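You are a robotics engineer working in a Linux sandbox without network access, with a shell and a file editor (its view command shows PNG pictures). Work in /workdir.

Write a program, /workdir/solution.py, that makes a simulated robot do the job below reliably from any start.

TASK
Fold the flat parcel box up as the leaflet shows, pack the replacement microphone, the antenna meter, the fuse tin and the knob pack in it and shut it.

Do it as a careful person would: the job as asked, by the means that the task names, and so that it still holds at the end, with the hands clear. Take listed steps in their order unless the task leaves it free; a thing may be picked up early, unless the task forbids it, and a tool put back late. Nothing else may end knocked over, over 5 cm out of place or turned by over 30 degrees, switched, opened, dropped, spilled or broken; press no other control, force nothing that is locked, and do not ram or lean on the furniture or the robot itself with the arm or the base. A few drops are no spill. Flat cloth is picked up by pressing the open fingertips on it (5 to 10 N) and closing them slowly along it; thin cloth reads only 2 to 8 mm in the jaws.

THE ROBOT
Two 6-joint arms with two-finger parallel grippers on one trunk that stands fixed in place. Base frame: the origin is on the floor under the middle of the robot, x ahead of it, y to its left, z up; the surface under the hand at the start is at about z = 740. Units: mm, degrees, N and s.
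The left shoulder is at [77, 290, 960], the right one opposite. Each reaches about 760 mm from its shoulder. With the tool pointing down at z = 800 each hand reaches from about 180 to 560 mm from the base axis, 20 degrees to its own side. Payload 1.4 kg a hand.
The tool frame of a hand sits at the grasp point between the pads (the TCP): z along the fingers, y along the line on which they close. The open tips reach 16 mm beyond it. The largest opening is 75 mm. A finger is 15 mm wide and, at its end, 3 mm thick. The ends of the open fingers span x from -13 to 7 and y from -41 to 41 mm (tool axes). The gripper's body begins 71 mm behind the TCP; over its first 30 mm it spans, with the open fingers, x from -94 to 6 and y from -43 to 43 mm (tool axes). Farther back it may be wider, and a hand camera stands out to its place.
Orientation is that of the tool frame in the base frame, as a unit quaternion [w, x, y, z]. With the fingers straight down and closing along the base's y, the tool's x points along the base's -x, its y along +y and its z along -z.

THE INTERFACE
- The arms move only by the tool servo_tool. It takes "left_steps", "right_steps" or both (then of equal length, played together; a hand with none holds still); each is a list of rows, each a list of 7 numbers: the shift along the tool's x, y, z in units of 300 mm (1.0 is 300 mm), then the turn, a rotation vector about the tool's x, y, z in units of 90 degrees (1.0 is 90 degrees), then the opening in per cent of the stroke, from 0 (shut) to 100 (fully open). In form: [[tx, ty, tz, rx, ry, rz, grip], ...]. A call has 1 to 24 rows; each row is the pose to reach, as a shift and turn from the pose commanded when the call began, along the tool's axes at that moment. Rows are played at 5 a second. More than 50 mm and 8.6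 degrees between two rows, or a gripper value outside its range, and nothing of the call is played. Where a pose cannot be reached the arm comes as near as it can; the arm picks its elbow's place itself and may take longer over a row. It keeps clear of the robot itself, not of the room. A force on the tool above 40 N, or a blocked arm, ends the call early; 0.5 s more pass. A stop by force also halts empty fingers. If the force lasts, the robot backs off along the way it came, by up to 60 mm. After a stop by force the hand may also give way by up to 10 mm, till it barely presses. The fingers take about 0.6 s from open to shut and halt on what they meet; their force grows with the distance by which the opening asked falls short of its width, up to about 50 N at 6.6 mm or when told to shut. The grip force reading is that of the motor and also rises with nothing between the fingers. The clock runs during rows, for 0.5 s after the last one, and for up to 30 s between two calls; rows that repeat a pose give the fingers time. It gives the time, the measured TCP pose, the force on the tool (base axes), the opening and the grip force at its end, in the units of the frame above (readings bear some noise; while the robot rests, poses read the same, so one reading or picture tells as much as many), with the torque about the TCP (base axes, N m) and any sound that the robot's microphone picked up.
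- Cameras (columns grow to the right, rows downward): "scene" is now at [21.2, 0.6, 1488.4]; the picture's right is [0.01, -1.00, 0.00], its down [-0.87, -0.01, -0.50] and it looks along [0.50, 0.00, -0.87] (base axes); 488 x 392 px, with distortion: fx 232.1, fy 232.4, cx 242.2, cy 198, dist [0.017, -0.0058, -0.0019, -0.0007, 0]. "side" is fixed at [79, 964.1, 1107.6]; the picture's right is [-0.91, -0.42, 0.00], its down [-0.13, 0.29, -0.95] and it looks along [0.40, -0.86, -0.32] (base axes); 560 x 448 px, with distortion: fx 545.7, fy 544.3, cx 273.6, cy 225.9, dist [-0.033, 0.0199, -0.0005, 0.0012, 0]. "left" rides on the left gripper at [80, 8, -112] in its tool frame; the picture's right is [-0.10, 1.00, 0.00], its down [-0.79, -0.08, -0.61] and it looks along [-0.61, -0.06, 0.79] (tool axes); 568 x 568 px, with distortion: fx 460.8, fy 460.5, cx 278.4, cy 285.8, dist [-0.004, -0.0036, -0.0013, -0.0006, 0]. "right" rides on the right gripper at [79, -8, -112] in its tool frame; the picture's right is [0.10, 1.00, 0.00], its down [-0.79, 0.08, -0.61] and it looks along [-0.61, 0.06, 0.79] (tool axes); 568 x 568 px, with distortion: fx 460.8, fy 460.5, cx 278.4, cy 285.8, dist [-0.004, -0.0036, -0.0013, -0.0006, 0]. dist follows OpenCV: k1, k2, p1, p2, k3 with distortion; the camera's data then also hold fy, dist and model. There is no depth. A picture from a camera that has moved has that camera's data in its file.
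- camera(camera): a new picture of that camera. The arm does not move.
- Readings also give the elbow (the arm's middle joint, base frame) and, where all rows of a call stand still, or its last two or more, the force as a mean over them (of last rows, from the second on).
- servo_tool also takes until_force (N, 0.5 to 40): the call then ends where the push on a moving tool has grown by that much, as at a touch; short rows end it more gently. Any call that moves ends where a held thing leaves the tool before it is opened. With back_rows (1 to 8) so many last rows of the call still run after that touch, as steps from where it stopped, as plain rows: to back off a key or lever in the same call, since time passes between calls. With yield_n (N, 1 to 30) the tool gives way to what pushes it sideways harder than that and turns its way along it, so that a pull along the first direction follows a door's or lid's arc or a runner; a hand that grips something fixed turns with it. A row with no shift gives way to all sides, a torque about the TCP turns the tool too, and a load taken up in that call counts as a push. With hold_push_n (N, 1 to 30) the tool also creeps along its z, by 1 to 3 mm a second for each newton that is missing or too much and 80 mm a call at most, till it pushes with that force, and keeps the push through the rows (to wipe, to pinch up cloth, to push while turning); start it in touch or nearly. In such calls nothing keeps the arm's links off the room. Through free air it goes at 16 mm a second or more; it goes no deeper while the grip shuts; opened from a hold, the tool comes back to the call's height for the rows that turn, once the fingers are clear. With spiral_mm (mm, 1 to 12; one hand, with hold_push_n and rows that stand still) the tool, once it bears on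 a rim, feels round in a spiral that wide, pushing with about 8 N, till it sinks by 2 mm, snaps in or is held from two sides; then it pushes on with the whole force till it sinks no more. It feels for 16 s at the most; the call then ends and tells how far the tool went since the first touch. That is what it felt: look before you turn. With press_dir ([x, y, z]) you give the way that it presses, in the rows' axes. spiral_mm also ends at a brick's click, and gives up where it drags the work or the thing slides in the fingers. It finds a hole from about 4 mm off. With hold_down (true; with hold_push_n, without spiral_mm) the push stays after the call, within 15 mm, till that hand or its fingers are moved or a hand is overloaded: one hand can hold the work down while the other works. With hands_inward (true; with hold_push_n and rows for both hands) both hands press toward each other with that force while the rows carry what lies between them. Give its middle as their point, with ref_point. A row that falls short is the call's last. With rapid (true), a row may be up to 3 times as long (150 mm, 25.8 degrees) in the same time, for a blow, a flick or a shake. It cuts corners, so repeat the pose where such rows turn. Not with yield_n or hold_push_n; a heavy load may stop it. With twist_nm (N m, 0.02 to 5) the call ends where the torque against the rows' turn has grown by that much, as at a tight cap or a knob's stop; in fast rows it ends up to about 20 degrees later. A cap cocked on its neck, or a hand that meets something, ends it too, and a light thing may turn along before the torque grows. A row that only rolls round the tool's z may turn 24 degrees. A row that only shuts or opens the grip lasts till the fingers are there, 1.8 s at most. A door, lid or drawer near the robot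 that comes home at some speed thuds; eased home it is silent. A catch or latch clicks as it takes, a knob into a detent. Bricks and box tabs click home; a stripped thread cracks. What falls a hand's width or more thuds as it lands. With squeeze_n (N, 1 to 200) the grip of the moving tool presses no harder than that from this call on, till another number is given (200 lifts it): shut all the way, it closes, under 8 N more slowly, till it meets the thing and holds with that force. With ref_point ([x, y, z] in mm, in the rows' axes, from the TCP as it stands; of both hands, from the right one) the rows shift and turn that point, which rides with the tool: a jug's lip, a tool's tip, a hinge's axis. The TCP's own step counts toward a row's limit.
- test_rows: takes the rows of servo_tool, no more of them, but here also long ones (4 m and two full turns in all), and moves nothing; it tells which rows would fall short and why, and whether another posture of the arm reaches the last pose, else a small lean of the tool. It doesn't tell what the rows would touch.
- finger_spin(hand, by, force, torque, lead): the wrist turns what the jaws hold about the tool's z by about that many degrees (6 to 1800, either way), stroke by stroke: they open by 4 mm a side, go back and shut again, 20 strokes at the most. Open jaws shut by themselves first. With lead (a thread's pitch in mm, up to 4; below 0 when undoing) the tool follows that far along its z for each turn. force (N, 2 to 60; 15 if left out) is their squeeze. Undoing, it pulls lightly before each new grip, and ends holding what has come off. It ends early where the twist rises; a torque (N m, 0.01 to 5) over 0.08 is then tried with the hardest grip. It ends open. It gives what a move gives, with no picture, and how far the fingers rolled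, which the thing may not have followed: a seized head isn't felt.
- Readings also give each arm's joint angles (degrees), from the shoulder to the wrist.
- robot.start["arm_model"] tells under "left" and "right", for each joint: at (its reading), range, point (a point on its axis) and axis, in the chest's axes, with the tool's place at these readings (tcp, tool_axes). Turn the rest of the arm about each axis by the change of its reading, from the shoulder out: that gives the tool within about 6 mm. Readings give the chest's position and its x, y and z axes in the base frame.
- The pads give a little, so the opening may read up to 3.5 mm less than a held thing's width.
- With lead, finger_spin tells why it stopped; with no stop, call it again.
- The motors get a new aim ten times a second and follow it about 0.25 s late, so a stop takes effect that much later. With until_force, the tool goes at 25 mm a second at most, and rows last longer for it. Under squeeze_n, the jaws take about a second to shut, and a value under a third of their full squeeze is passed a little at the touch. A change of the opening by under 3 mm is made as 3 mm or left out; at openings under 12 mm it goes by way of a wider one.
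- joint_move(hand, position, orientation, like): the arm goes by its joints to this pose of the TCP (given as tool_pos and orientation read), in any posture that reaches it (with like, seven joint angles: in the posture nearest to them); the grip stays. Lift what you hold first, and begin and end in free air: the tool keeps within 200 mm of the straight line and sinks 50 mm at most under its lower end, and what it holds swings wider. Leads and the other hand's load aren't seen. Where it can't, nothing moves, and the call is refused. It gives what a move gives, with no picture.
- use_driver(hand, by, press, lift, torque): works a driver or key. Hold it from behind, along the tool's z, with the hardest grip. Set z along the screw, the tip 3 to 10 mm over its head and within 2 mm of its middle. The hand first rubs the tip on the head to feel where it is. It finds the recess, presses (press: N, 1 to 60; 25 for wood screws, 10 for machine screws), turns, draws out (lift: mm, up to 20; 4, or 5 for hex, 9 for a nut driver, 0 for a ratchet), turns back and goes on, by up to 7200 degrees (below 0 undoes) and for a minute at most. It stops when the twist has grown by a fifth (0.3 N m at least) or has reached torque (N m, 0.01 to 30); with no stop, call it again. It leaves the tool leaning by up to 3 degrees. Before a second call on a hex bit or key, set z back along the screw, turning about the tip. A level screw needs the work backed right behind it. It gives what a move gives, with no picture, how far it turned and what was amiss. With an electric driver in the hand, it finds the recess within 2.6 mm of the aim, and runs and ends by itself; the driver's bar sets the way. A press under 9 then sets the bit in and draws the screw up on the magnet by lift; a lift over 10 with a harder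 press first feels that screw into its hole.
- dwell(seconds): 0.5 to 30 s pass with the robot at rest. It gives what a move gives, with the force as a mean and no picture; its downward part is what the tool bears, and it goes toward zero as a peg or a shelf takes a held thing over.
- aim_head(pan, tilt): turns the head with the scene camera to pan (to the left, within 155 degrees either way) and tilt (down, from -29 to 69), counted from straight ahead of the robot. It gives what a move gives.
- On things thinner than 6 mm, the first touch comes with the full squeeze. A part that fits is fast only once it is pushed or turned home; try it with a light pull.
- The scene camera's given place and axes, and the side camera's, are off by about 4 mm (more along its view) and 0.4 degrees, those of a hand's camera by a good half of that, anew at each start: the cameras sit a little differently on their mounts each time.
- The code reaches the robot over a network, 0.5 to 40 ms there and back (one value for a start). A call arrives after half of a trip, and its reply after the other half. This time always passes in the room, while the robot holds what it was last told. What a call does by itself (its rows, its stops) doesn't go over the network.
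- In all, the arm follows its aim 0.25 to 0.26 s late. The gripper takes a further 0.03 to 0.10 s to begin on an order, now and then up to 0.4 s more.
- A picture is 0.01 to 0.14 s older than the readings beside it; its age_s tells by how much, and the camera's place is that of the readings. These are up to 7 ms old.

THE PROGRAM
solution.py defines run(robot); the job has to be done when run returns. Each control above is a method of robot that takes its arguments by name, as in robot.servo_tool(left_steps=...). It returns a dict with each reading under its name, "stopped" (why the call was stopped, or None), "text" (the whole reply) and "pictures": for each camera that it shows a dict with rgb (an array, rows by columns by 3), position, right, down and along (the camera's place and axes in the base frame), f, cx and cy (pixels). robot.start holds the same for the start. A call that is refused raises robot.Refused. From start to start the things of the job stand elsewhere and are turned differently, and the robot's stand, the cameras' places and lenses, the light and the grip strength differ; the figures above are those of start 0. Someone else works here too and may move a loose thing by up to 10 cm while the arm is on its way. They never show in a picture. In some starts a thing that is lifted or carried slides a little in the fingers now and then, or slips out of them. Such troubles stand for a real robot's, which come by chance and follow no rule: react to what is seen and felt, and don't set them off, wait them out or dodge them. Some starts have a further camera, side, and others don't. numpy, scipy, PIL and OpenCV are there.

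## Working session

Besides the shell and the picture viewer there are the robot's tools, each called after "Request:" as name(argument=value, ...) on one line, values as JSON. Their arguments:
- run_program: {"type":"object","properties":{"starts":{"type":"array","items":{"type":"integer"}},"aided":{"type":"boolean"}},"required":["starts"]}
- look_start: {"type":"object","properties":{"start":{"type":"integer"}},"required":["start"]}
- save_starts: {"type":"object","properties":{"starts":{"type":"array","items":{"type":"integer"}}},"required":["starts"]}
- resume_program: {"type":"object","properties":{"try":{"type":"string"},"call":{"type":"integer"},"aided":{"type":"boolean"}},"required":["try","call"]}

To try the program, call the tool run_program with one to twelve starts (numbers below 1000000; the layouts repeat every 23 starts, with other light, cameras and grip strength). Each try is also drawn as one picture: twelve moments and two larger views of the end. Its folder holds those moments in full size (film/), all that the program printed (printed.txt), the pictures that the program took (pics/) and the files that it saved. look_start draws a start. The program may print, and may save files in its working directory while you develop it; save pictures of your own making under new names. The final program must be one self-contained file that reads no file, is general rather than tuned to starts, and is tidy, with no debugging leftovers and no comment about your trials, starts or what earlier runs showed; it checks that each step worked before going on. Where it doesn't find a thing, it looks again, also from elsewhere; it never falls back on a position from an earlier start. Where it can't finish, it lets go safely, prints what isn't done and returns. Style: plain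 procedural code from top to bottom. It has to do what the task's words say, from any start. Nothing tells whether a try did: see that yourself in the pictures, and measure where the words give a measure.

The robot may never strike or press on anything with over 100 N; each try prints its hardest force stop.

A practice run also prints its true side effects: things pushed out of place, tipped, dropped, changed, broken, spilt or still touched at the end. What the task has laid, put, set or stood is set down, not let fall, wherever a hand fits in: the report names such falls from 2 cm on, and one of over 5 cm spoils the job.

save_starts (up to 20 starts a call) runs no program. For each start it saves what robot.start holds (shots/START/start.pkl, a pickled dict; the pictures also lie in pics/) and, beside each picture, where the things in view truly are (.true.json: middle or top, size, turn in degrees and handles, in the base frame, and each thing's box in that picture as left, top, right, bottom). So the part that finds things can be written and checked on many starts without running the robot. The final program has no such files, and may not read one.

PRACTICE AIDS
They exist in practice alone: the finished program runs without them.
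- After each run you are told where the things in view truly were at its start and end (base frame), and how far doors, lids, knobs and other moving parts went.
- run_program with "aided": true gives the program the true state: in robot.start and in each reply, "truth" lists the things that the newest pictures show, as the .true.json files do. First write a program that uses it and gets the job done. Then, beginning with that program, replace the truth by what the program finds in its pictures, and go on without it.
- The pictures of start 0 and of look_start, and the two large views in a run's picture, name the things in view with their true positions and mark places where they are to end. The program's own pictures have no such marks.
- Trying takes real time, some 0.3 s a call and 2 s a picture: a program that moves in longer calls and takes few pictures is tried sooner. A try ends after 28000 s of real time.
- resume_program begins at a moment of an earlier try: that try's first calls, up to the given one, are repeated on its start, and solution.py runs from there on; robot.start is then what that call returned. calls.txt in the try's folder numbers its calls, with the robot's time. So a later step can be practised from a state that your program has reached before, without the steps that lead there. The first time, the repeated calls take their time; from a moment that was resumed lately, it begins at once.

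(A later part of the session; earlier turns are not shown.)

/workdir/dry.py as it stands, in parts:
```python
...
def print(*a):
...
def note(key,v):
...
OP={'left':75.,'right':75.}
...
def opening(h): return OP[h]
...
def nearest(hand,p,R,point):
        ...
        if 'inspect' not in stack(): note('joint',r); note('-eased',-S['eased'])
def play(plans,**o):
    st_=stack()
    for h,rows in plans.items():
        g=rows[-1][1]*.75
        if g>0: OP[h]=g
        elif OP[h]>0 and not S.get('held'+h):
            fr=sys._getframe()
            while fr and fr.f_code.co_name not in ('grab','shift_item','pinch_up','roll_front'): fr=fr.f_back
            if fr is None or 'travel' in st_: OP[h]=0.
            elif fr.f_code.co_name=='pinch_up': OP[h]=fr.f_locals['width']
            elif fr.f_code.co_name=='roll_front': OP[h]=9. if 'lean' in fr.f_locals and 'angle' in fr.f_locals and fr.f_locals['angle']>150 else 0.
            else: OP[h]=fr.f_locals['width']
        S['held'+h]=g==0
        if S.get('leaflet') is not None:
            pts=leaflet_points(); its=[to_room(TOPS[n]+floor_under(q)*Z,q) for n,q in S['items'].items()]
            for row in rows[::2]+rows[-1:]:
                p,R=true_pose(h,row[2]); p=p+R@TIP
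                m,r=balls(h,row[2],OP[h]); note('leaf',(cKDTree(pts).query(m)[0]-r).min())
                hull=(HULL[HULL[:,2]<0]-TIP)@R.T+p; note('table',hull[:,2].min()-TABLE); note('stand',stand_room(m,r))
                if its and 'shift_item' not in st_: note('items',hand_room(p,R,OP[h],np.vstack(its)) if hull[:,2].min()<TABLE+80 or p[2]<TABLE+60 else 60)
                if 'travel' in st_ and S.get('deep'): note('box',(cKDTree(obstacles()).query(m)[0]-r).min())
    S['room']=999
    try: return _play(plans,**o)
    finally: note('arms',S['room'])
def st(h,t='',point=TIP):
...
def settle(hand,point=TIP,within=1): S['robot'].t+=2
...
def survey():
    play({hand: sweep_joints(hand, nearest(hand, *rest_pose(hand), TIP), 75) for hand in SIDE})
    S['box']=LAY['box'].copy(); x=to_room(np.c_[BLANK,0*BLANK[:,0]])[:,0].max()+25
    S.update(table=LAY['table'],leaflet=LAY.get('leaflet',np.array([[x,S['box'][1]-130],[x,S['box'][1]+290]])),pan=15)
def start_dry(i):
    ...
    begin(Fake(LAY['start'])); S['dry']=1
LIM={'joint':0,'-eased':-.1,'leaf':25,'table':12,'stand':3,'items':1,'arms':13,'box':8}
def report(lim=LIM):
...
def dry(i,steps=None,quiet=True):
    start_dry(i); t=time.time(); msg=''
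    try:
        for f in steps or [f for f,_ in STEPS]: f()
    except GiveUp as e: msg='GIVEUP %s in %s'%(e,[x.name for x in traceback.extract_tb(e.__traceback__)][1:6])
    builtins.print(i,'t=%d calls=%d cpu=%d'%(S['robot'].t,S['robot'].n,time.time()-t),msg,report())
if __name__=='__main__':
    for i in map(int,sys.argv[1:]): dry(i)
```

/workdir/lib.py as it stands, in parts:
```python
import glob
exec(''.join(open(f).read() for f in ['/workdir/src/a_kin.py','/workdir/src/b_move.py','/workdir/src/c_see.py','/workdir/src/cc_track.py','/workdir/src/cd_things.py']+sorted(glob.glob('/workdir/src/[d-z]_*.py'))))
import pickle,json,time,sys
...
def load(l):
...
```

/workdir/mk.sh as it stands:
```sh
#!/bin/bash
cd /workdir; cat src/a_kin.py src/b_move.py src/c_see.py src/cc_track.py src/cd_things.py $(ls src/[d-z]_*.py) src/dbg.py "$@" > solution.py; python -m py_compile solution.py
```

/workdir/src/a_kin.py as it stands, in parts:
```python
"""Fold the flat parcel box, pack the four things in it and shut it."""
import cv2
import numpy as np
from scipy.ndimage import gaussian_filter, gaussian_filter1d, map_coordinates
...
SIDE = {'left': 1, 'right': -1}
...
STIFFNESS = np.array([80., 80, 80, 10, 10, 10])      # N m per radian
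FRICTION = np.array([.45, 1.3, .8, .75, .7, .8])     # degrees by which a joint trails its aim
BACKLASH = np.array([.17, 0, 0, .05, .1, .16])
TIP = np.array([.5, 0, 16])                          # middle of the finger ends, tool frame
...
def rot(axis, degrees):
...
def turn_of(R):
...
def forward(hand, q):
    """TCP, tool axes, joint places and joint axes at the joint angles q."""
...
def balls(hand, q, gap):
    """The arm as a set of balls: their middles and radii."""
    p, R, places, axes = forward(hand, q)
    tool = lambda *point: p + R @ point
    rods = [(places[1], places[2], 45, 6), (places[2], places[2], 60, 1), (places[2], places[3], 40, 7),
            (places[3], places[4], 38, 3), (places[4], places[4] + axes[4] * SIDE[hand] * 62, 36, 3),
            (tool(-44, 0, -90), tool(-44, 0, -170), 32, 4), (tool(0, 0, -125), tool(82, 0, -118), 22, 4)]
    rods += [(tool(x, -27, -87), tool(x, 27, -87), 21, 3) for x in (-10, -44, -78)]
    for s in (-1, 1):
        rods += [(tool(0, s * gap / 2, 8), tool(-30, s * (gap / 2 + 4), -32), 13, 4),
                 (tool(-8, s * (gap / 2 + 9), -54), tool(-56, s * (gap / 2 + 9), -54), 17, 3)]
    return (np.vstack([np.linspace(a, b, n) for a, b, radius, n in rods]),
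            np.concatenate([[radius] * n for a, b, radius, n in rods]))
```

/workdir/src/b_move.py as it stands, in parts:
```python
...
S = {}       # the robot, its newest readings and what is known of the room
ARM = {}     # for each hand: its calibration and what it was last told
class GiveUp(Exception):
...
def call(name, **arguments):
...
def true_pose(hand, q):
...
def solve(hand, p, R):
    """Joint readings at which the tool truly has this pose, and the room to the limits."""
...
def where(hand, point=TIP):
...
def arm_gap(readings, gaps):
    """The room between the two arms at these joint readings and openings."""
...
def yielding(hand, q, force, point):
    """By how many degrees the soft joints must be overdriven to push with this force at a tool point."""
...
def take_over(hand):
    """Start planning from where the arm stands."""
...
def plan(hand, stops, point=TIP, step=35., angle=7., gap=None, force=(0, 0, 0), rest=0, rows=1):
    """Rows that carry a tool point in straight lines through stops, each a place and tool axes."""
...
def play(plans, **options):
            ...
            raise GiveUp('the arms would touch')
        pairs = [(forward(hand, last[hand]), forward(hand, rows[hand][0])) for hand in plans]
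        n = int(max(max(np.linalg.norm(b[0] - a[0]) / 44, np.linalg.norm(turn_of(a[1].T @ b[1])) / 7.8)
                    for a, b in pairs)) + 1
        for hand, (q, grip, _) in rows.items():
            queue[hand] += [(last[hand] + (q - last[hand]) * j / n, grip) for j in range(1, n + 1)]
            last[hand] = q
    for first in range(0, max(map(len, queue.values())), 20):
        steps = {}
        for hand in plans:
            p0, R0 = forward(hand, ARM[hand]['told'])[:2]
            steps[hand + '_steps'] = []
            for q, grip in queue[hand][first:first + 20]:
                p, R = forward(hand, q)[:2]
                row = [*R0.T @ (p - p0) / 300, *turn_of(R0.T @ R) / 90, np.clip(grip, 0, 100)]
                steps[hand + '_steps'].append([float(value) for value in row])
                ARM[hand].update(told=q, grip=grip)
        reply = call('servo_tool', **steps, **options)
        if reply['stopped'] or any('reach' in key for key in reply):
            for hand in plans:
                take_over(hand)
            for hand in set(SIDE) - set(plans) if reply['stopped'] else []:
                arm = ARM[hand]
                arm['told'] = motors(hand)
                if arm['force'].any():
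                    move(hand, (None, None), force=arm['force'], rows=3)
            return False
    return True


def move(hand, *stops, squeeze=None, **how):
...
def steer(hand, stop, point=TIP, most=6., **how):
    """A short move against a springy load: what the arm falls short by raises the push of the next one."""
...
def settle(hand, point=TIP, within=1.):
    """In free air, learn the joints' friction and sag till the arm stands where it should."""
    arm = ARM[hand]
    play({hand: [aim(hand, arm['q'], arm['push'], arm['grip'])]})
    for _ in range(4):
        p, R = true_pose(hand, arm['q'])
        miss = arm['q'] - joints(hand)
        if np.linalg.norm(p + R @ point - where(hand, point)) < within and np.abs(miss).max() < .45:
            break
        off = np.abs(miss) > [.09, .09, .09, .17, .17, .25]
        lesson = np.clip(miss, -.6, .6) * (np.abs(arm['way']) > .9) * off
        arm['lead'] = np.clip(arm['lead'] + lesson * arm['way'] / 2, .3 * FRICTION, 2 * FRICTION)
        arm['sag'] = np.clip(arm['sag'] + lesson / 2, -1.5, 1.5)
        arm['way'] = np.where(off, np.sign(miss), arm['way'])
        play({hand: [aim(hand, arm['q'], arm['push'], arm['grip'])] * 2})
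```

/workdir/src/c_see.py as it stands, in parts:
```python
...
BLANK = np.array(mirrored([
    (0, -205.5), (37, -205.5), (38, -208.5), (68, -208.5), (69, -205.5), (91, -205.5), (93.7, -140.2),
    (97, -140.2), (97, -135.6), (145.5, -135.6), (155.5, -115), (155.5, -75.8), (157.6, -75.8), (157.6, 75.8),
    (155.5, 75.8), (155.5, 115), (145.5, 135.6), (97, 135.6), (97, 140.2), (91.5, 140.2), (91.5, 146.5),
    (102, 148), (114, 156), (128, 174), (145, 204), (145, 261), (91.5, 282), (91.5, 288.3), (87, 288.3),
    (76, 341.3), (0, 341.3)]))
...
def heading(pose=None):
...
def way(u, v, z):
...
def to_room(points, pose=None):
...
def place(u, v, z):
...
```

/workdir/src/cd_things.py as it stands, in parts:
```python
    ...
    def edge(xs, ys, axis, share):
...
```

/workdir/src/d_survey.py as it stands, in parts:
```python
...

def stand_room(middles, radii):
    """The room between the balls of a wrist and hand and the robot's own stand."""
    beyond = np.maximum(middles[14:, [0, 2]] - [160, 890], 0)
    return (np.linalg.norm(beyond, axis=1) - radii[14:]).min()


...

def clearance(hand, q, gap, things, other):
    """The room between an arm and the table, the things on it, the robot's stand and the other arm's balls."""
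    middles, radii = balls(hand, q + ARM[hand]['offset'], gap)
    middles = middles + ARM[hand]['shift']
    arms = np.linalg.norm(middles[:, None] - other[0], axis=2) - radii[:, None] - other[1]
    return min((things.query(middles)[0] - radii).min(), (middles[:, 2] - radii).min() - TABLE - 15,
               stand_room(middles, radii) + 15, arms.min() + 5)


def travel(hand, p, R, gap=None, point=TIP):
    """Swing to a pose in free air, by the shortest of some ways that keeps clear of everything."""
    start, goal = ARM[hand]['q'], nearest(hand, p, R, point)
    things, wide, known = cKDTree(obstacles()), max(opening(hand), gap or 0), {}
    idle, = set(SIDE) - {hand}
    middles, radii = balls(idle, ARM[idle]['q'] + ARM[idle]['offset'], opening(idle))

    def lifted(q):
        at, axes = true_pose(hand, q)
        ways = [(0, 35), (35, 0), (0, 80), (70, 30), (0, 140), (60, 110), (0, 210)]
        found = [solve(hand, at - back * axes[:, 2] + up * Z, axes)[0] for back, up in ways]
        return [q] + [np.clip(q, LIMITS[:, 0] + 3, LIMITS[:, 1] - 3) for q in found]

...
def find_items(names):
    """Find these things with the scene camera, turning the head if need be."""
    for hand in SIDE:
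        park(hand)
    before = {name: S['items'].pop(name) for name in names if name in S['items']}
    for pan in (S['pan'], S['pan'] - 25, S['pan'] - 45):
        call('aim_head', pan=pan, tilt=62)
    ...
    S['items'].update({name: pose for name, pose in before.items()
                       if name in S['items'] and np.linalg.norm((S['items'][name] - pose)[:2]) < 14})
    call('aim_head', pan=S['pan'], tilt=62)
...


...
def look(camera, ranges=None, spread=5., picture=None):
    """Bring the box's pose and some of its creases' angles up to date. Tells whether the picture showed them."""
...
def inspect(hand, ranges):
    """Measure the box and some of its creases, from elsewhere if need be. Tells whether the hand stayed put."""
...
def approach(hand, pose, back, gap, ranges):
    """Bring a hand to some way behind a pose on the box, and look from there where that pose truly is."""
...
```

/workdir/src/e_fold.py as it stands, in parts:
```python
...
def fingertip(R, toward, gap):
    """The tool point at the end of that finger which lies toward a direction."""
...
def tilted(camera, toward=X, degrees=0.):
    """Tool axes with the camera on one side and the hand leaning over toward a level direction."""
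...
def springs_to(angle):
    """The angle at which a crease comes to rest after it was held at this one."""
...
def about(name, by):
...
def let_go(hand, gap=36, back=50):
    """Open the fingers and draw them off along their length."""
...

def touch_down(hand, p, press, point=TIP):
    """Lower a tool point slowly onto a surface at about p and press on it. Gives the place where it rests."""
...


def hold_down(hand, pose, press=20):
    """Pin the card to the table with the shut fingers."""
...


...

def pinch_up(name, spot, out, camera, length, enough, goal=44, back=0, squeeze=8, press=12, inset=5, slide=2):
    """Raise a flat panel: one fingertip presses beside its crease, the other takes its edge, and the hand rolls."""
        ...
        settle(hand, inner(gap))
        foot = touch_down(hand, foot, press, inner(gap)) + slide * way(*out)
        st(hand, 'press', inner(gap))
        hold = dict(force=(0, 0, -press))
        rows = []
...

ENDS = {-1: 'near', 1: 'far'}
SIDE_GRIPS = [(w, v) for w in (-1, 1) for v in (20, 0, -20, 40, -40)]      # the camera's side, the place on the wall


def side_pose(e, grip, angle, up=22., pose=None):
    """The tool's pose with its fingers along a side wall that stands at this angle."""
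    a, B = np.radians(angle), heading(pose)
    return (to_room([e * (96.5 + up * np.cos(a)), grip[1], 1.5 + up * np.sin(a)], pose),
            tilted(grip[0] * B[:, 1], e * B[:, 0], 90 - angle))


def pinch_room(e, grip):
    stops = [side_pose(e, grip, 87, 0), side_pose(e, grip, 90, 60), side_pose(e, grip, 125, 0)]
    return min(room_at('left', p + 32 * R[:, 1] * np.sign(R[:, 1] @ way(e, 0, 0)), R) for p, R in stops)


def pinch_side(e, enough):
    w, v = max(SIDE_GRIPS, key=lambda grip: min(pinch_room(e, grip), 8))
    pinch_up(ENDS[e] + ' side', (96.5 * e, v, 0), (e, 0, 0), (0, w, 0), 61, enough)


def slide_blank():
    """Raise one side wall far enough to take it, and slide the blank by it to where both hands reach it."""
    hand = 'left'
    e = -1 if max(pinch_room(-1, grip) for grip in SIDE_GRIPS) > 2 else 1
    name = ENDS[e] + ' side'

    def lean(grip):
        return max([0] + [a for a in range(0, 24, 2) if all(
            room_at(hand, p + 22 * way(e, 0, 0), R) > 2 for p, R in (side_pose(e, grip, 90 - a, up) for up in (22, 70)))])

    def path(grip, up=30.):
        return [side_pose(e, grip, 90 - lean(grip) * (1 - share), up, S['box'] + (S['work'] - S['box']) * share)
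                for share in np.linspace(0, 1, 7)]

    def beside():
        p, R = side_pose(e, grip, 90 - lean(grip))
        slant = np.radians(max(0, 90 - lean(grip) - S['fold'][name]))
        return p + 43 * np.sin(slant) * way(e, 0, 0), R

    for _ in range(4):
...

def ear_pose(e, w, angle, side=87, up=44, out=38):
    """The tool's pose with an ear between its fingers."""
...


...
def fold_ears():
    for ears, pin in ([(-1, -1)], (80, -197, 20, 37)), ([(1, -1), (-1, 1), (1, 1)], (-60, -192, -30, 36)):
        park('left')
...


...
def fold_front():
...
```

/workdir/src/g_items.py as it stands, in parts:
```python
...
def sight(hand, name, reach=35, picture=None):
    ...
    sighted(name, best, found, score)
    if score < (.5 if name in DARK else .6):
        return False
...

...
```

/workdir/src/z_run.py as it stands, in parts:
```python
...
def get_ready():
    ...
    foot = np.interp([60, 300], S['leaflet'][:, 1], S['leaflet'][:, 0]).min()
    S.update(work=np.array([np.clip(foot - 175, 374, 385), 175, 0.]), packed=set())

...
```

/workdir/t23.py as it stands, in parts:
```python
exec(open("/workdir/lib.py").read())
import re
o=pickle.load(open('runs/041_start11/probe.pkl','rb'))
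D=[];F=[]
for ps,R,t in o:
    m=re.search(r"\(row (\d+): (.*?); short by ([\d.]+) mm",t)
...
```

```bash
cd /workdir && cat > t26.py <<'E'
exec(open("/workdir/lib.py").read())
run,a,b,h=sys.argv[1],int(sys.argv[2]),int(sys.argv[3]),sys.argv[4]
C=pickle.load(open(f'runs/{run}/calls.pkl','rb'))
L=[l.split() for l in open(f'runs/{run}/calls.txt')]
nums=[int(l[0]) for l in L if l and l[0].isdigit() and 'servo_tool' in l]
nums=nums[len(nums)-len(C):]
for n,c in zip(nums,C):
    if a<=n<=b:
        told,q,way_,j,f,m,push=c[h]
        print(n,'told-q',told-q-push,'way',way_.round().astype(int),'miss',j-q,'e',(forward(h,j)[0]-forward(h,q)[0]).round(1))
E
head -3 runs/040_start11/calls.txt; python t26.py 040_start11 494 527 left | sed -E 's/ +/ /g'
```

```text
1 3.0 s servo_tool
2 4.0 s aim_head
3 4.0 s camera
494 told-q [ 0.12 0.15 -0.5 -1.1 -1.69 0.64] way [ 1 1 1 -1 -1 1] miss [-0.5 1.87 1.63 -1.71 1.04 -0.45] e [ -6.5 6.7 -21. ]
495 told-q [ 0.63 -2.85 -1.9 0.23 -2.29 1.09] way [ 1 -1 -1 1 -1 1] miss [ 0.2 1.77 1.23 -0.81 0.34 -0.15] e [ -8.3 -0.3 -17.9]
496 told-q [-1.13 -3.15 -2.2 0.83 -2.63 1.09] way [-1 -1 -1 1 -1 1] miss [-0.26 1.47 1.03 -0.41 0.44 -0.05] e [ -7.2 3.3 -15.1]
497 told-q [ 0.43 -3.45 -2.5 1.24 -2.86 1.09] way [ 1 -1 -1 1 -1 1] miss [-0. 1.37 0.63 0.19 -0.16 0.15] e [ -7.3 -0.2 -12. ]
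498 told-q [ 0.43 -3.75 -2.8 -0.5 -2.86 1.09] way [ 1 -1 -1 -1 -1 1] miss [-0. 1.17 0.43 -0.45 -0.46 0.05] e [-3.2 -1.1 -9.4]
500 told-q [ 0.43 0.75 -0.2 -0.5 -2.75 1.09] way [ 1 1 1 -1 -1 1] miss [-0.59 1.93 1.21 -1.43 -0.67 -0.31] e [ -7.5 3. -17.3]
501 told-q [ 0.43 0.75 -0.2 -0.5 -2.75 1.09] way [ 1 1 1 -1 -1 1] miss [-0.59 1.93 1.31 -1.53 -0.67 -0.31] e [ -7.7 3. -17.7]
502 told-q [ 0.98 -3.45 -2.5 1.05 -0.12 1.4 ] way [ 1 -1 -1 1 1 1] miss [ 0.31 1.33 0.81 -0.33 0.83 0.19] e [ -8.3 0.5 -13.6]
503 told-q [-0.82 -3.75 -2.8 1.38 -2.28 1.4 ] way [-1 -1 -1 1 -1 1] miss [0.05 1.03 0.71 0.07 0.13 0.19] e [ -7.9 0.5 -10.2]
504 told-q [-0.82 -4.05 -3.1 1.38 -2.28 1.4 ] way [-1 -1 -1 1 -1 1] miss [-0.05 0.93 0.11 0.67 0.13 0.19] e [-6. 1.1 -7.3]
505 told-q [-0.82 -4.1 -3.1 0.1 -2.28 1.4 ] way [-1 -1 -1 -1 -1 1] miss [-0.05 0.93 -0.19 0.77 0.13 0.19] e [-4.5 1. -6.2]
506 told-q [ 0.59 -3.95 -5.05 6.5 -1.3 0.88] way [ 1 1 1 -1 1 1] miss [-0.01 2.1 -3.11 10.07 0.32 -0.55] e [-25.3 2.8 -0.9]
507 told-q [ 0.67 0.53 0.1 0.1 -0.72 1.4 ] way [ 1 1 1 -1 1 1] miss [ 0.19 2. 2.09 4.07 1.02 -0.15] e [-38.1 4.6 -17.7]
509 told-q [-0.82 1.1 -3.1 0.78 -2.28 -1.75] way [-1 1 -1 1 -1 -1] miss [-0.06 2.64 0.5 -1.48 0.02 -0.81] e [ -5.7 0.8 -19.3]
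510 told-q [-0.82 -4.1 -3.1 0.78 -2.28 -1.75] way [-1 -1 -1 1 -1 -1] miss [-0.06 0.07 -0.53 -1.58 0.02 -0.91] e [ 8.6 -0.1 2. ]
511 told-q [-0.82 -4.1 -3.1 0.78 -2.28 -1.75] way [-1 -1 -1 1 -1 -1] miss [-0.06 0.07 -0.53 -0.28 0.02 -0.91] e [3.5 0.2 1.8]
512 told-q [-0.82 -4.1 0.1 1.06 -2.28 1.4 ] way [-1 -1 1 1 -1 1] miss [-0.06 0.07 1.57 0.02 0.02 0.37] e [-9. 1.1 -6.9]
513 told-q [-0.82 -4.1 -2.53 1.06 -2.28 -1.15] way [-1 -1 -1 1 -1 -1] miss [-0.06 0.07 0.37 0.12 0.02 0.09] e [-2.6 0.7 -2. ]
515 told-q [-0.82 1.1 -0.47 0.1 -2.28 -1.15] way [-1 1 1 -1 -1 -1] miss [-0.12 2.82 1.64 -0.27 0.04 -0.44] e [-16.3 1.5 -26.9]
516 told-q [-0.82 1.1 -0.47 0.1 -2.28 -1.15] way [-1 1 1 -1 -1 -1] miss [-0.12 2.82 1.64 -0.27 0.04 -0.44] e [-16.3 1.5 -26.9]
517 told-q [ 0.67 -3.8 -2.23 1.06 -2.28 1.02] way [ 1 -1 -1 1 -1 1] miss [ 0.24 0.32 1.54 -0.27 -0.06 -0.06] e [-9.1 -1.7 -8.5]
518 told-q [-0.71 -3.96 -2.53 1.33 -2.28 1.02] way [-1 -1 -1 1 -1 1] miss [ 0.18 0.32 1.04 -0.07 0.04 -0.06] e [-6.9 -1.1 -6.6]
519 told-q [-0.89 -4.1 -2.83 1.33 -2.28 1.02] way [-1 -1 -1 1 -1 1] miss [0.08 0.32 0.44 0.13 0.04 0.04] e [-3.9 -0.4 -4.2]
520 told-q [-0.89 -4.1 -3.06 1.33 -2.28 1.02] way [-1 -1 -1 1 -1 1] miss [0.08 0.32 0.04 0.43 0.04 0.04] e [-2.8 -0.4 -2.6]
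522 told-q [ 0.42 1.1 0.06 0.37 -2.23 1.02] way [ 1 1 1 -1 -1 1] miss [-1.1 0.75 0.97 2.87 -0.17 -0.57] e [-18.7 8.8 -8.7]
523 told-q [ 0.42 1.1 0.06 0.37 -2.23 1.02] way [ 1 1 1 -1 -1 1] miss [-1.1 0.75 0.97 2.87 -0.17 -0.57] e [-18.7 8.8 -8.7]
524 told-q [ 0.97 -3.8 -2.76 -0.23 -0.71 1.59] way [ 1 -1 -1 -1 1 1] miss [0.3 0.45 0.67 0.57 0.43 0.03] e [-8.5 -0.6 -6.5]
525 told-q [-0.83 -4.03 -3.06 -0.79 -1.99 1.59] way [-1 -1 -1 -1 -1 1] miss [-0.16 0.45 0.27 -0.91 0.23 0.03] e [ 0.7 1.8 -4.6]
526 told-q [ 0.67 -4.1 -3.1 1.33 -2.1 1.59] way [ 1 -1 -1 1 -1 1] miss [-0.1 0.35 0.17 -0.13 0.23 0.13] e [-1.4 1.5 -3.6]
527 told-q [ 0.77 -4.1 -3.1 1.33 -2.22 1.59] way [ 1 -1 -1 1 -1 1] miss [ 0.1 0.35 0.17 -0.03 0.23 0.33] e [-2. -0. -3.6]
```

```bash
cd /workdir && cp -r src old/src_0715 && cat > t27.py <<'E'
exec(open("/workdir/lib.py").read())
# joint - told in free air, by direction
for run in ('040_start7','040_start11','040_start13','040_start14'):
  C=pickle.load(open(f'runs/{run}/calls.pkl','rb'))
  n=pickle.load(open(f'runs/{run}/ck_clear_table.pkl','rb'))[0]['n']
  A=pickle.load(open(f'runs/{run}/ck_fold_sides.pkl','rb'))[1]
  for h in SIDE:
    rows=[c[h] for i,c in enumerate(C[:n+20]) if i and not np.allclose(c[h][0],C[i-1][h][0]) or i==0]
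    d=np.array([r[0]-r[3] for r in rows]); w=np.array([r[2] for r in rows])
    up=np.array([np.median(d[w[:,k]>.9,k]) for k in range(6)]); dn=np.array([np.median(d[w[:,k]<-.9,k]) for k in range(6)])
    sd=np.array([np.std(np.abs(d[np.abs(w[:,k])>.9,k])) for k in range(6)])
    print(run[4:],h,len(rows),'fr',(up-dn)/2,'sag',(up+dn)/2,'sd',sd,'| lead',A[h]['lead'],A[h]['sag'])
E
python t27.py | sed -E 's/ +/ /g'
```

```text
start7 left 18 fr [0.5 1.26 1. 1.2 0.96 0.93] sag [ 0.05 -0.09 -0.1 0.09 -0.29 -0.21] sd [0.12 0.2 0.28 0.63 0.39 0.58] | lead [0.34 1.09 0.95 0.98 0.68 0.5 ] [ 0.17 0.07 -0.01 -0.37 0.02 -0.3 ]
start7 right 44 fr [0.46 1.36 0.95 1.04 1.05 0.85] sag [-0.03 -0.14 -0.19 -0.02 0.15 -0.09] sd [0.14 0.3 0.28 0.44 0.3 0.51] | lead [0.14 1.31 0.7 0.83 0.89 0.51] [-0.35 0.03 -0.15 -0.08 0.08 -0.03]
start11 left 18 fr [0.58 0.97 0.92 0.86 0.98 0.97] sag [ 0.03 0.09 -0.18 -0.08 -0.04 -0.03] sd [0.17 0.32 0.23 0.45 0.43 0.61] | lead [0.63 0.75 0.83 0.44 1.05 0.93] [ 0.1 0.04 -0.22 -0.19 0.15 -0.13]
start11 right 48 fr [0.56 1.5 1.06 1.06 0.81 0.8 ] sag [-0.11 -0.15 -0.22 -0.11 0.01 0.06] sd [0.22 0.33 0.41 0.53 0.3 0.5 ] | lead [0.45 1.45 0.71 0.71 0.69 0.82] [ 0.11 -0.44 -0.46 -0.03 -0.03 0.03]
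start13 left 19 fr [0.52 1.29 0.72 1.1 0.92 1. ] sag [ 0.16 -0.25 -0.23 0.07 0.15 -0.04] sd [0.2 0.47 0.35 0.61 0.36 0.62] | lead [0.36 1.14 1.02 1.18 1.08 0.83] [ 0.22 0.28 -0.34 -0.07 0.22 -0.15]
start13 right 58 fr [0.55 1.81 1.01 0.93 0.72 0.97] sag [ 0.01 -0.29 -0.14 -0.14 0.07 -0.1 ] sd [0.2 0.72 0.58 0.55 0.28 0.45] | lead [0.45 1.49 0.24 0.52 0.6 1.02] [ 0.03 -0.38 -0.43 -0.18 0.13 0.02]
start14 left 18 fr [0.41 1.26 1.06 0.94 1.14 0.96] sag [ 0.09 0.04 -0.09 -0.02 -0.12 -0.14] sd [0.19 0.3 0.27 0.38 0.38 0.54] | lead [0.14 1.18 0.71 0.6 1. 0.76] [ 0.34 0.2 -0.1 -0.28 0.17 0.04]
start14 right 57 fr [0.62 1.67 0.84 0.88 0.83 0.93] sag [-0.07 -0.27 -0.29 0.15 0.1 -0.11] sd [0.15 0.54 0.64 0.44 0.26 0.49] | lead [0.68 1.52 1.27 0.58 0.84 0.79] [-0.22 -0.68 -0.06 -0.09 0.03 -0.36]
```

```bash
cd /workdir && python - <<'E'
import re
def sub(f,a,b,n=1):
    s=open(f).read(); assert s.count(a)>=1,(f,a); open(f,'w').write(s.replace(a,b) if n==0 else s.replace(a,b,n))
def between(f,a,b,new):
    s=open(f).read(); i=s.index(a); j=s.index(b,i); open(f,'w').write(s[:i]+new+s[j:])
sub('src/a_kin.py','import cv2\n','import re\n\nimport cv2\n')
sub('src/a_kin.py','[.45, 1.3, .8, .75, .7, .8]','[.47, 1.3, .85, .8, .8, .8]')
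sub('src/a_kin.py',"(tool(-56, s * (gap / 2 + 9), -54), 17, 3)]","") if 0 else None
sub('src/a_kin.py',"tool(-56, s * (gap / 2 + 9), -54), 17, 3)]","tool(-78, s * (gap / 2 + 9), -60), 17, 4)]")
f='src/b_move.py'
sub(f,'def play(plans','''def reached(hand, aims, remark):
    """The joint aims that are in force after one of these rows fell short."""
    row, short, angle = map(float, re.search(r'\\(row (\\d+).*?by ([\\d.]+) mm and ([\\d.]+)', remark).groups())
    a, b = aims[int(row) - 1:int(row) + 1]
    (p0, R0), (p1, R1) = forward(hand, a)[:2], forward(hand, b)[:2]
    length = np.linalg.norm(p1 - p0) + 3 * np.linalg.norm(turn_of(R0.T @ R1))
    return b + (a - b) * min(1., (short + 3 * angle) / max(length, 1e-6))


def play(plans''')
between(f,"        steps = {}\n","            for hand in set(SIDE) - set(plans)",'''        steps, aims = {}, {hand: [ARM[hand]['told']] for hand in plans}
        for hand in plans:
            p0, R0 = forward(hand, ARM[hand]['told'])[:2]
            steps[hand + '_steps'] = []
            for q, grip in queue[hand][first:first + 20]:
                p, R = forward(hand, q)[:2]
                row = [*R0.T @ (p - p0) / 300, *turn_of(R0.T @ R) / 90, np.clip(grip, 0, 100)]
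                steps[hand + '_steps'].append([float(value) for value in row])
                ARM[hand].update(told=q, grip=grip)
                aims[hand].append(q)
        reply = call('servo_tool', **steps, **options)
        short = {key.split()[0]: remark for key, remark in reply.items() if 'out of reach' in key}
        if reply['stopped'] or short:
            for hand in plans:
                take_over(hand)
                if hand in short and not reply['stopped']:
                    ARM[hand]['told'] = reached(hand, aims[hand], short[hand])
''')
sub(f,".3 * FRICTION, 2 * FRICTION)",".6 * FRICTION, 1.5 * FRICTION)")
sub(f,"lesson / 2, -1.5, 1.5)","lesson / 2, -1.2, 1.2)")
f='src/d_survey.py'
between(f,"def stand_room","def clearance",'''def stand_room(hand, q, gap=75):
    """The room between a hand, as it truly is and as it is read, and the slab that the arms stand on."""
    rings = [(-6, 3, 16), (-36, 10, -20), (-64, 18, -40), (-92, 26, -58), (-94, 43 - gap / 2, -100)]
    hull = [(x, s * (gap / 2 + y), z) for back, y, z in rings for x in (back, 7) for s in (-1, 1)]
    hull += [(98, s * 26, z) for s in (-1, 1) for z in (-105, -140)]
    x, _, z = np.vstack([hull @ R.T + p for p, R in (true_pose(hand, q), forward(hand, q)[:2])]).T
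    return np.hypot(np.maximum(x - 160, 0), np.maximum(np.abs(z - 823) - 37, 0)).min()


def room_at(hand, p, R, point=TIP, gap=75):
    """Degrees left at the joints, or millimetres to spare between the hand and the robot's stand, at a pose."""
    q, room = solve(hand, p - R @ point, R)
    return room if room < -10 else min(room, stand_room(hand, q, gap) - 14)


''')
sub(f,"stand_room(middles, radii) + 15, arms","stand_room(hand, q, gap), arms")
sub(f,"    start, goal = ARM[hand]['q'], nearest(hand, p, R, point)\n","    start, goal = ARM[hand]['q'], nearest(hand, p, R, point)\n    ARM[hand].update(lead=(ARM[hand]['lead'] + FRICTION) / 2, sag=ARM[hand]['sag'] / 2)\n")
f='src/e_fold.py'
between(f,"ENDS = {","def ear_pose",'''ENDS = {-1: 'near', 1: 'far'}
SIDE_GRIPS = [(w, v) for w in (-1, 1) for v in (20, 0, 40, -20, -40)]      # the camera's side, the place on the wall
PIN = (0, -125, 0, 36)


def pin_pose(u, v, azimuth, lean, pose=None):
    toward = rot(Z, azimuth) @ -heading(pose)[:, 1]
    return to_room([u, v, 0], pose), tilted(toward, toward, lean)


def grip_room(stops, other, gap=75):
    """The least room that the left arm has at these poses, with the right arm at the joint readings other."""
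    room = min(room_at('left', *stop, gap=gap) for stop in stops)
    return room if room < 0 else min(room, *((arm_gap(dict(left=solve('left', p - R @ TIP, R)[0], right=other),
                                                      dict(left=gap, right=0)) - 10) / 2 for p, R in stops))


def pinch_room(e, grip):
    camera = way(0, grip[0], 0)
    stops = [(place(e * u, grip[1], z), tilted(camera, way(-e, 0, 0), roll))
             for u, z, roll in ((134, 0, -3), (130, 62, -3), (118, 22, 40))]
    return grip_room(stops, ARM['right']['q'])


def pinch_side(e, angle):
    name, (w, v) = ENDS[e] + ' side', max(SIDE_GRIPS, key=lambda grip: min(pinch_room(e, grip), 10))
    if S['fold'][name] < angle:
        pinch_up(name, (96.5 * e, v, 0), (e, 0, 0), (0, w, 0), 61, lambda: S['fold'][name] >= angle)


def side_pose(e, grip, angle=90., aside=-1.5, pose=None):
    """The upright tool's pose beside a side wall's edge, with the fingertips 19 mm below that edge."""
    a = np.radians(angle)
    return (to_room([e * (96.5 + 61 * np.cos(a) + 1.5 * np.sin(a) + aside), grip[1], 61 * np.sin(a) - 17.5], pose),
            tilted(grip[0] * heading(pose)[:, 1]))


def take_side(e, grip):
    """Straddle a side wall that stands ajar and close the fingers along its arc, till it is upright between them."""
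    hand, name = 'left', ENDS[e] + ' side'
    span = lambda angle: (19 * np.cos(np.radians(angle)) + 3) / np.sin(np.radians(angle))
    around = lambda: side_pose(e, grip, max(27, S['fold'][name]), -span(max(27, S['fold'][name])) / 2)
    p, R = approach(hand, around, 55, 70, about(name, 16))
    now = max(27, S['fold'][name])
    move(hand, (p + 32 * Z, R), gap=min(70, span(now) + 26), step=12)
    settle(hand, within=2)
    move(hand, (p, R), step=8, rest=1)
    st(hand, 'around')
    if np.linalg.norm(where(hand) - p) < 7:
        rows = plan(hand, [(p, R)], gap=span(now), rows=3)
        for angle in np.linspace(now, 75, 7)[1:]:
            rows += plan(hand, [side_pose(e, grip, angle, -span(angle) / 2)], gap=max(12, span(angle)), rows=2)
        play({hand: rows}, squeeze_n=200)
        move(hand, side_pose(e, grip), gap=0, squeeze=25, rows=3, rest=3)
        st(hand, 'gripped')


def slide_blank():
    """Take the blank by a side wall, slide it to where both hands reach all of it, and pin it there."""
    hand = 'left'
    e = -1 if max(pinch_room(-1, grip) for grip in SIDE_GRIPS) > 8 else 1
    name, pin = ENDS[e] + ' side', pin_pose(*PIN, S['work'])
    pinning = solve('right', pin[0] - pin[1] @ TIP, pin[1])[0]
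    path = lambda grip: [side_pose(e, grip, pose=S['box'] + (S['work'] - S['box']) * share) for share in np.linspace(0, 1, 7)]
    held = lambda: abs(opening(hand) - 2.8) < 1.6
    for _ in range(8):
        if not held():
            pinch_side(e, 27)
            grip = max(SIDE_GRIPS, key=lambda grip: min(10, grip_room(path(grip)[-1:], pinning, 50), *(
                room_at(hand, *stop) for stop in path(grip) + [side_pose(e, grip, 30, -20)])))
            take_side(e, grip)
        if held():
            S['fold'][name] = 88
            S['box'] = S['box'] + np.r_[(where(hand) - path(grip)[0][0])[:2], 0]
            look(hand, spread=8)
            if (np.abs(S['box'] - S['work']) < [3.5, 7, 2.5]).all():
                break
            stops, slip = path(grip), where(hand) - path(grip)[0][0]
            move(hand, *[(p + slip + 5 * Z, R) for p, R in stops], step=10, angle=2.5)
            settle(hand, within=2)
            move(hand, (stops[-1][0] + slip + Z, None), rest=1)
            S['box'] = S['work'].copy()
            st(hand, 'carried')
        if not held():
            S['fold'][name] = min(S['fold'][name], 46)
            let_go(hand, 75)
            inspect(hand, {name: (0, 70)})
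    if not held() or (np.abs(S['box'] - S['work']) > [8, 15, 5]).any():
        raise GiveUp('the blank could not be brought within reach')
    hold_down('right', lambda: pin_pose(*PIN))
    move(hand, (where(hand) + way(8 * e, 0, 0), None), gap=75, rows=4, rest=1)
    S['fold'][name] = 50
    let_go(hand, 75)


def sweep_side(e, most, v=20):
    """With the blank held down, draw a side wall up and over with the pad of the outer finger."""
    hand, name = 'left', ENDS[e] + ' side'
    axes = lambda: tilted(way(0, -1, 0), way(0, 1, 0), 12)
    pad = fingertip(axes(), way(e, 0, 0), 75)

    def tip(angle, wide=0., back=0.):
        c, s = np.cos(np.radians(angle)), np.sin(np.radians(angle))
        if angle < 90:
            return place(e * (96.5 + 61 * c + 1.5 * s + wide), v, max(6., 61 * s - 18)) - back * axes()[:, 2], axes()
        return place(e * (96.5 + 43 * c + 1.5 * s + wide), v, 43 * s - 1.5 * c + 1.5), axes()

    def normal(angle):
        slope = np.radians(max(angle, 90))
        return way(-e * np.sin(slope), 0, np.cos(slope))

    approach(hand, lambda: (tip(S['fold'][name], 11)[0] + axes() @ (TIP - pad), axes()), 52, 75, about(name, 14))
    now = S['fold'][name]
    move(hand, tip(now, 11, 30), point=pad, step=12)
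    settle(hand, pad, 2)
    move(hand, tip(now, 11), point=pad, step=8, rest=1)
    st(hand, 'behind', pad)
    move(hand, tip(now), point=pad, step=3, force=3.5 * normal(now), rest=1)
    for angle in np.linspace(now, 90, int(abs(90 - now) / 18) + 2)[1:]:
        steer(hand, tip(angle), point=pad, step=5, most=8)
    st(hand, 'upright', pad)
    play({hand: sum((plan(hand, [tip(angle)], pad, force=3.8 * normal(angle)) for angle in np.arange(most, 90, -5)[::-1]), [])})
    for force in np.arange(4.5, 11, 1.2):
        u, _, z = heading().T @ (where(hand, pad) - place(96.5 * e, v, 0))
        if np.degrees(np.arctan2(z + 2, e * u)) > most:
            break
        move(hand, (None, None), point=pad, force=force * normal(most), rest=1)
    call('dwell', seconds=6)
    st(hand, 'waited %.1f' % force, pad)
    move(hand, *[tip(angle) for angle in np.linspace(most, 80, 11)[1:]], tip(80, 8), point=pad)
    move(hand, (tip(80, 8)[0] + 50 * Z, None), point=pad)
    settle(hand, within=4)
    S['fold'][name] = springs_to(most)
    inspect(hand, {name: (now - 15, 105)})


def fold_sides():
    slide_blank()
    for e in sorted(ENDS, key=lambda e: -S['fold'][ENDS[e] + ' side']):
        for most in (148, 151, 154, 156, None):
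            if S['fold'][ENDS[e] + ' side'] > 80:
                break
            if most is None:
                raise GiveUp('a side wall does not stay up')
            pinch_side(e, 25)
            sweep_side(e, most)


''')
sub('src/z_run.py',"np.clip(foot - 175, 374, 385)","np.clip(foot - 168, 384, 392)")
sub('src/g_items.py',"else .6):","else .75):")
sub('src/d_survey.py',"[:2]) < 14})","[:2]) < 22})")
sub('dry.py',"note('stand',stand_room(m,r))","note('stand',stand_room(h,row[0],OP[h]))")
sub('dry.py',"('grab','shift_item','pinch_up','roll_front'): fr","('grab','shift_item','pinch_up','roll_front','take_side'): fr")
sub('dry.py',"            elif fr.f_code.co_name=='pinch_up'","            elif fr.f_code.co_name=='take_side': OP[h]=2.8\n            elif fr.f_code.co_name=='pinch_up'")
sub('dry.py',"'stand':3","'stand':16")
sub('dry.py',"x=to_room(np.c_[BLANK,0*BLANK[:,0]])[:,0].max()+25","x=max(to_room(np.c_[BLANK,0*BLANK[:,0]])[:,0].max()+25,555)")
E
cat > t28.py <<'E'
exec(open('/workdir/dry.py').read().split("if __name__")[0])
for x,y in eval(sys.argv[2]):
  for i in eval(sys.argv[1]):
    start_dry(i); get_ready(); S['work']=np.array([x,y,0.]); msg=''
    try: fold_sides(); fold_ears(); fold_front()
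    except GiveUp as e: msg='GIVEUP %s in %s'%(e,[x.name for x in traceback.extract_tb(e.__traceback__)][1:6])
    builtins.print(i,x,y,msg,report())
E
python t28.py "[7,11]" "[(384,175),(392,175),(400,175),(400,190),(410,190)]"
```

```text
7 384 175  hold_down stand=0 | roll_front arms=12
11 384 175  slide_blank leaf=21 | pinch_up stand=0 | hold_down stand=0 | roll_front arms=12
7 392 175  hold_down stand=4 | roll_front arms=12
11 392 175  slide_blank leaf=21 | sweep_side leaf=20 | pinch_up stand=0 | hold_down stand=4 | roll_front arms=12
7 400 175  hold_down stand=10 | roll_front arms=12
11 400 175  slide_blank leaf=21 | sweep_side leaf=14 | pinch_up stand=5 | hold_down stand=10 | roll_front arms=12
7 400 190  hold_down stand=11 | roll_front arms=12
11 400 190  slide_blank leaf=21 | sweep_side leaf=14 | pinch_up stand=5 | hold_down stand=11 | roll_front arms=12
7 410 190  roll_front arms=12
11 410 190  slide_blank leaf=20 | sweep_side leaf=8 | pinch_up stand=15 | roll_front arms=12
```

```bash
cd /workdir && cat > t29.py <<'E'
exec(open('/workdir/dry.py').read().split("if __name__")[0])
_p=play
def play(plans,**o):
    for h,rows in plans.items():
        r=[stand_room(h,row[0],row[1]*.75 or OP[h]) for row in rows]; k=int(np.argmin(r))
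        if r[k]<int(sys.argv[3]):
            f=sys._getframe(2); t,q=rows[k][0],rows[k][2]
            builtins.print(f.f_code.co_name,f.f_lineno,h,'room %d'%r[k],'true %d'%stand_room(h,q,OP[h]),'q',q.round(),'d',(t-q).round(1),forward(h,q)[0].round(),(forward(h,t)[0]-forward(h,q)[0]).round())
    return _p(plans,**o)
start_dry(int(sys.argv[1])); get_ready(); S['work']=np.array([*eval(sys.argv[2]),0.]); fold_sides(); fold_ears(); fold_front()
E
python t29.py 11 392,175 16 | sed -E 's/ +/ /g'
```

```text
touch_down 1336 left room 0 true 37 q [ 12. 13. 153. 12. 91. 102.] d [-0.1 3.3 2.3 4.7 3.2 -0.9] [263. 215. 754.] [-49. 20. -16.]
pinch_side 1425 left room 1 true 37 q [ 12. 13. 153. 12. 91. 102.] d [-0.1 3. 2.3 4.3 3.2 -0.9] [263. 215. 754.] [-46. 19. -15.]
touch_down 1336 left room 1 true 39 q [ 12. 13. 153. 12. 91. 102.] d [-0.3 3.3 2.3 4.6 3.2 -0.9] [264. 215. 754.] [-48. 20. -16.]
pinch_side 1425 left room 4 true 39 q [ 12. 13. 153. 12. 91. 102.] d [-0.3 3. 2.3 4.2 3.2 -0.9] [264. 215. 754.] [-46. 20. -15.]
touch_down 1336 right room 4 true 64 q [ 43. 30. 133. -17. 80. -14.] d [ 0.5 6.6 4.3 13.4 2.7 0.8] [327. -25. 753.] [-83. -85. -60.]
```

```bash
cd /workdir && cat > t29.py <<'E'
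exec(open('/workdir/dry.py').read().split("if __name__")[0])
start_dry(11); get_ready()
for box in ([384,175,0.],[384,150,0.],[384,175,10.]):
  S['box']=np.array(box); res=[]
  for pin in [(0,-125,0,36),(50,-125,0,36),(50,-170,0,36)]:
    p,R=pin_pose(*pin); qr=solve('right',p-R@TIP,R)[0]
    for w in (-1,1):
      for v in (40,20,0,-20,-40):
        for back in (-12,0,12,20):
          cam=way(0,w,0); out=way(-1,0,0)
          rolled=lambda roll: rot(np.cross(out,Z),roll)@tilted(cam,cam,back)
          inner=fingertip(rolled(0),-out,75); foot=place(-91.5,v,3); rs=[]
          for roll,z in ((-2.5,0),(-2.5,60),(44,0)):
            R=rolled(roll); q,r=solve('left',foot+z*Z-R@inner,R)
            y=yielding('left',q,np.array([0,0,-12.])*(z==0),inner)
            rs.append((r,stand_room('left',q+y+FRICTION*[0,1,1,1,0,0]),arm_gap(dict(left=q,right=qr),dict(left=75,right=0))))
          rs=np.min(rs,0)
          if rs[0]>3 and rs[2]>15: res.append((rs[1].round(),pin[:2],w,v,back,rs[[0,2]].round().tolist()))
  print(box); res.sort(reverse=True)
  for pin in [(0,-125),(50,-125),(50,-170)]:
    builtins.print(box,pin,[(int(r[0]),*r[2:]) for r in res if r[1]==pin][:4])
E
python t29.py
```

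```text
[384, 175, 0.0] (0, -125) [(1, 1, 20, 0, [13.0, 18.0]), (0, 1, 40, 20, [17.0, 70.0]), (0, 1, 40, 12, [16.0, 54.0]), (0, 1, 40, 0, [13.0, 36.0])]
[384, 175, 0.0] (50, -125) [(0, 1, 40, 20, [17.0, 83.0]), (0, 1, 40, 12, [16.0, 71.0]), (0, 1, 40, 0, [13.0, 33.0]), (0, 1, 20, 20, [18.0, 65.0])]
[384, 175, 0.0] (50, -170) [(8, 1, 40, -12, [10.0, 37.0]), (3, 1, 0, 0, [12.0, 34.0]), (1, 1, 20, 0, [13.0, 56.0]), (0, 1, 40, 20, [17.0, 124.0])]
[384, 150, 0.0] (0, -125) [(3, 1, 20, 0, [11.0, 18.0]), (2, 1, 40, 0, [12.0, 36.0]), (0, 1, 40, 20, [18.0, 70.0]), (0, 1, 40, 12, [16.0, 54.0])]
[384, 150, 0.0] (50, -125) [(2, 1, 40, 0, [12.0, 30.0]), (0, 1, 40, 20, [18.0, 83.0]), (0, 1, 40, 12, [16.0, 71.0]), (0, 1, 20, 20, [18.0, 65.0])]
[384, 150, 0.0] (50, -170) [(10, 1, 40, -12, [9.0, 34.0]), (4, 1, 0, 0, [10.0, 31.0]), (3, 1, 20, 0, [11.0, 53.0]), (2, 1, 40, 0, [12.0, 75.0])]
[384, 175, 10.0] (0, -125) [(3, 1, 20, 0, [15.0, 16.0]), (0, 1, 40, 20, [19.0, 70.0]), (0, 1, 40, 12, [21.0, 54.0]), (0, 1, 40, 0, [16.0, 35.0])]
[384, 175, 10.0] (50, -125) [(0, 1, 40, 20, [19.0, 83.0]), (0, 1, 40, 12, [21.0, 68.0]), (0, 1, 40, 0, [16.0, 26.0]), (0, 1, 20, 20, [21.0, 65.0])]
[384, 175, 10.0] (50, -170) [(10, 1, 40, -12, [11.0, 30.0]), (7, 1, 0, 0, [14.0, 26.0]), (4, 1, -40, 12, [20.0, 25.0]), (3, 1, 20, 0, [15.0, 48.0])]
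```

```bash
cd /workdir && cat > t28.py <<'E'
exec(open('/workdir/dry.py').read().split("if __name__")[0])
for w in eval(sys.argv[2]):
  for i in eval(sys.argv[1]):
    start_dry(i); get_ready(); S['work']=np.array(w,float); S['box']=S['work']+[-10,0,0]; S['leaflet'][:,0]=700; msg=''
    try: fold_sides(); fold_ears(); fold_front()
    except GiveUp as e: msg='GIVEUP %s in %s'%(e,[x.name for x in traceback.extract_tb(e.__traceback__)][1:6])
    builtins.print(w,msg,report(dict(LIM,joint=9,stand=20,arms=20)))
E
python t28.py "[11]" "[(400,175,0),(408,175,0),(408,190,0),(416,190,0)]" & python t28.py "[11]" "[(400,175,6),(408,175,6),(408,190,6),(408,200,6),(416,200,4)]"; wait
```

```text
(400, 175, 0)  slide_blank stand=0 | hold_down stand=10 | fold_ear.t joint=4 | fold_ear joint=4 | roll_front arms=12
(408, 175, 0)  slide_blank stand=4 | hold_down stand=17 | fold_ear.t joint=5 | fold_ear joint=2 | roll_front arms=12
(408, 190, 0)  slide_blank stand=4 | hold_down stand=18 | fold_ear.t joint=6 | fold_ear joint=5 | roll_front joint=3 arms=12
(416, 190, 0)  slide_blank stand=11 | fold_ear.t joint=5 | fold_ear joint=1 | roll_front joint=1 arms=12
(400, 175, 6)  other joint=2 | slide_blank stand=11 | hold_down.t joint=2 | hold_down joint=2 | fold_ear.t joint=0 -eased=-1 | fold_ear joint=0 -eased=-1 | roll_front arms=12
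(408, 175, 6)  other joint=-1 -eased=0 | slide_blank stand=17 | hold_down.t joint=-2 -eased=0 | hold_down joint=0 | fold_ear.t joint=0 -eased=-1 | fold_ear joint=0 -eased=-1 | roll_front joint=8 arms=12
(408, 190, 6)  other joint=-6 -eased=0 | slide_blank stand=14 | hold_down.t joint=-10 -eased=-1 | hold_down joint=-10 -eased=0 | fold_ear.t joint=2 | fold_ear joint=2 | roll_front joint=2 arms=12
(408, 200, 6)  other joint=-6 -eased=0 | slide_blank stand=14 | hold_down.t joint=-10 -eased=-1 | hold_down joint=-10 -eased=-1 | fold_ear.t joint=3 | fold_ear joint=3 | roll_front joint=-4 -eased=0 arms=12
(416, 200, 4)  other joint=-6 -eased=0 | slide_blank stand=6 | hold_down.t joint=-10 -eased=0 | hold_down joint=-6 -eased=0 | fold_ear.t joint=5 | fold_ear joint=2 | roll_front joint=-10 -eased=-1 arms=12
```

```bash
cd /workdir && cat > ed.py <<'E'
def sub(f,a,b,n=1):
    f='/workdir/src/'+f+'.py' if '.' not in f else f
    s=open(f).read(); assert s.count(a)>=1,(f,a); open(f,'w').write(s.replace(a,b) if n==0 else s.replace(a,b,n))
def between(f,a,b,new):
    f='/workdir/src/'+f+'.py' if '.' not in f else f
    s=open(f).read(); i=s.index(a); j=s.index(b,i) if b else len(s); open(f,'w').write(s[:i]+new+s[j:])
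E
python - <<'E'
from ed import *
f='e_fold'
between(f,"def touch_down","def hold_down",'''def touch_down(hand, p, press, point=TIP, along=-Z):
    """Lower a tool point slowly onto a surface at about p and press on it. Gives the place where it rests."""
    move(hand, (p + 5 * Z, None), point=point, step=3)
    move(hand, (p - 3 * Z, None), point=point, step=1.5, force=-press / 3 * Z)
    p = np.r_[p[:2], where(hand, point)[2]]
    move(hand, (p, None), point=point, force=press * along, rows=5)
    return p


''')
sub(f,"inset=5, slide=2):","inset=5, slide=2, slant=0.):")
sub(f,"foot = touch_down(hand, foot, press, inner(gap)) +","along = -Z - slant * way(*out)\n        foot = touch_down(hand, foot, press, inner(gap), along) +")
sub(f,"hold = dict(force=(0, 0, -press))","hold = dict(force=press * along)")
sub(f,"lambda: S['fold'][name] >= angle)","lambda: S['fold'][name] >= angle,\n                 press=10, slant=np.interp(place(96.5 * e, v, 0)[0], (295, 345), (.33, 0)))")
sub('z_run',"np.clip(foot - 168, 384, 392)","np.clip(foot - 168, 384, 396)")
sub(f,"(-60, -192, -30, 36)","(-45, -192, -30, 36)")
E
python t28.py "[11]" "[(380,175,0),(384,175,0),(390,175,0)]" & python t28.py "[11]" "[(396,175,0),(396,180,0),(384,175,3)]"; wait
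```

```text
(380, 175, 0)  pinch_up.t stand=18 | pinch_up stand=11 | hold_down stand=6 | fold_ear.t joint=3 | fold_ear joint=3 | roll_front arms=12
(384, 175, 0)  pinch_up stand=15 | hold_down stand=10 | fold_ear.t joint=4 | fold_ear joint=3 | roll_front arms=12
(390, 175, 0)  hold_down stand=15 | fold_ear.t joint=4 | fold_ear joint=4 | roll_front arms=12
(396, 175, 0)  slide_blank stand=17 | fold_ear.t joint=4 | fold_ear joint=4 | roll_front arms=12
(396, 180, 0)  slide_blank stand=17 | fold_ear.t joint=5 | fold_ear joint=4 | roll_front arms=12
(384, 175, 3)  pinch_up stand=17 | fold_ear.t joint=1 -eased=0 | fold_ear joint=1 -eased=0 | roll_front arms=12
```

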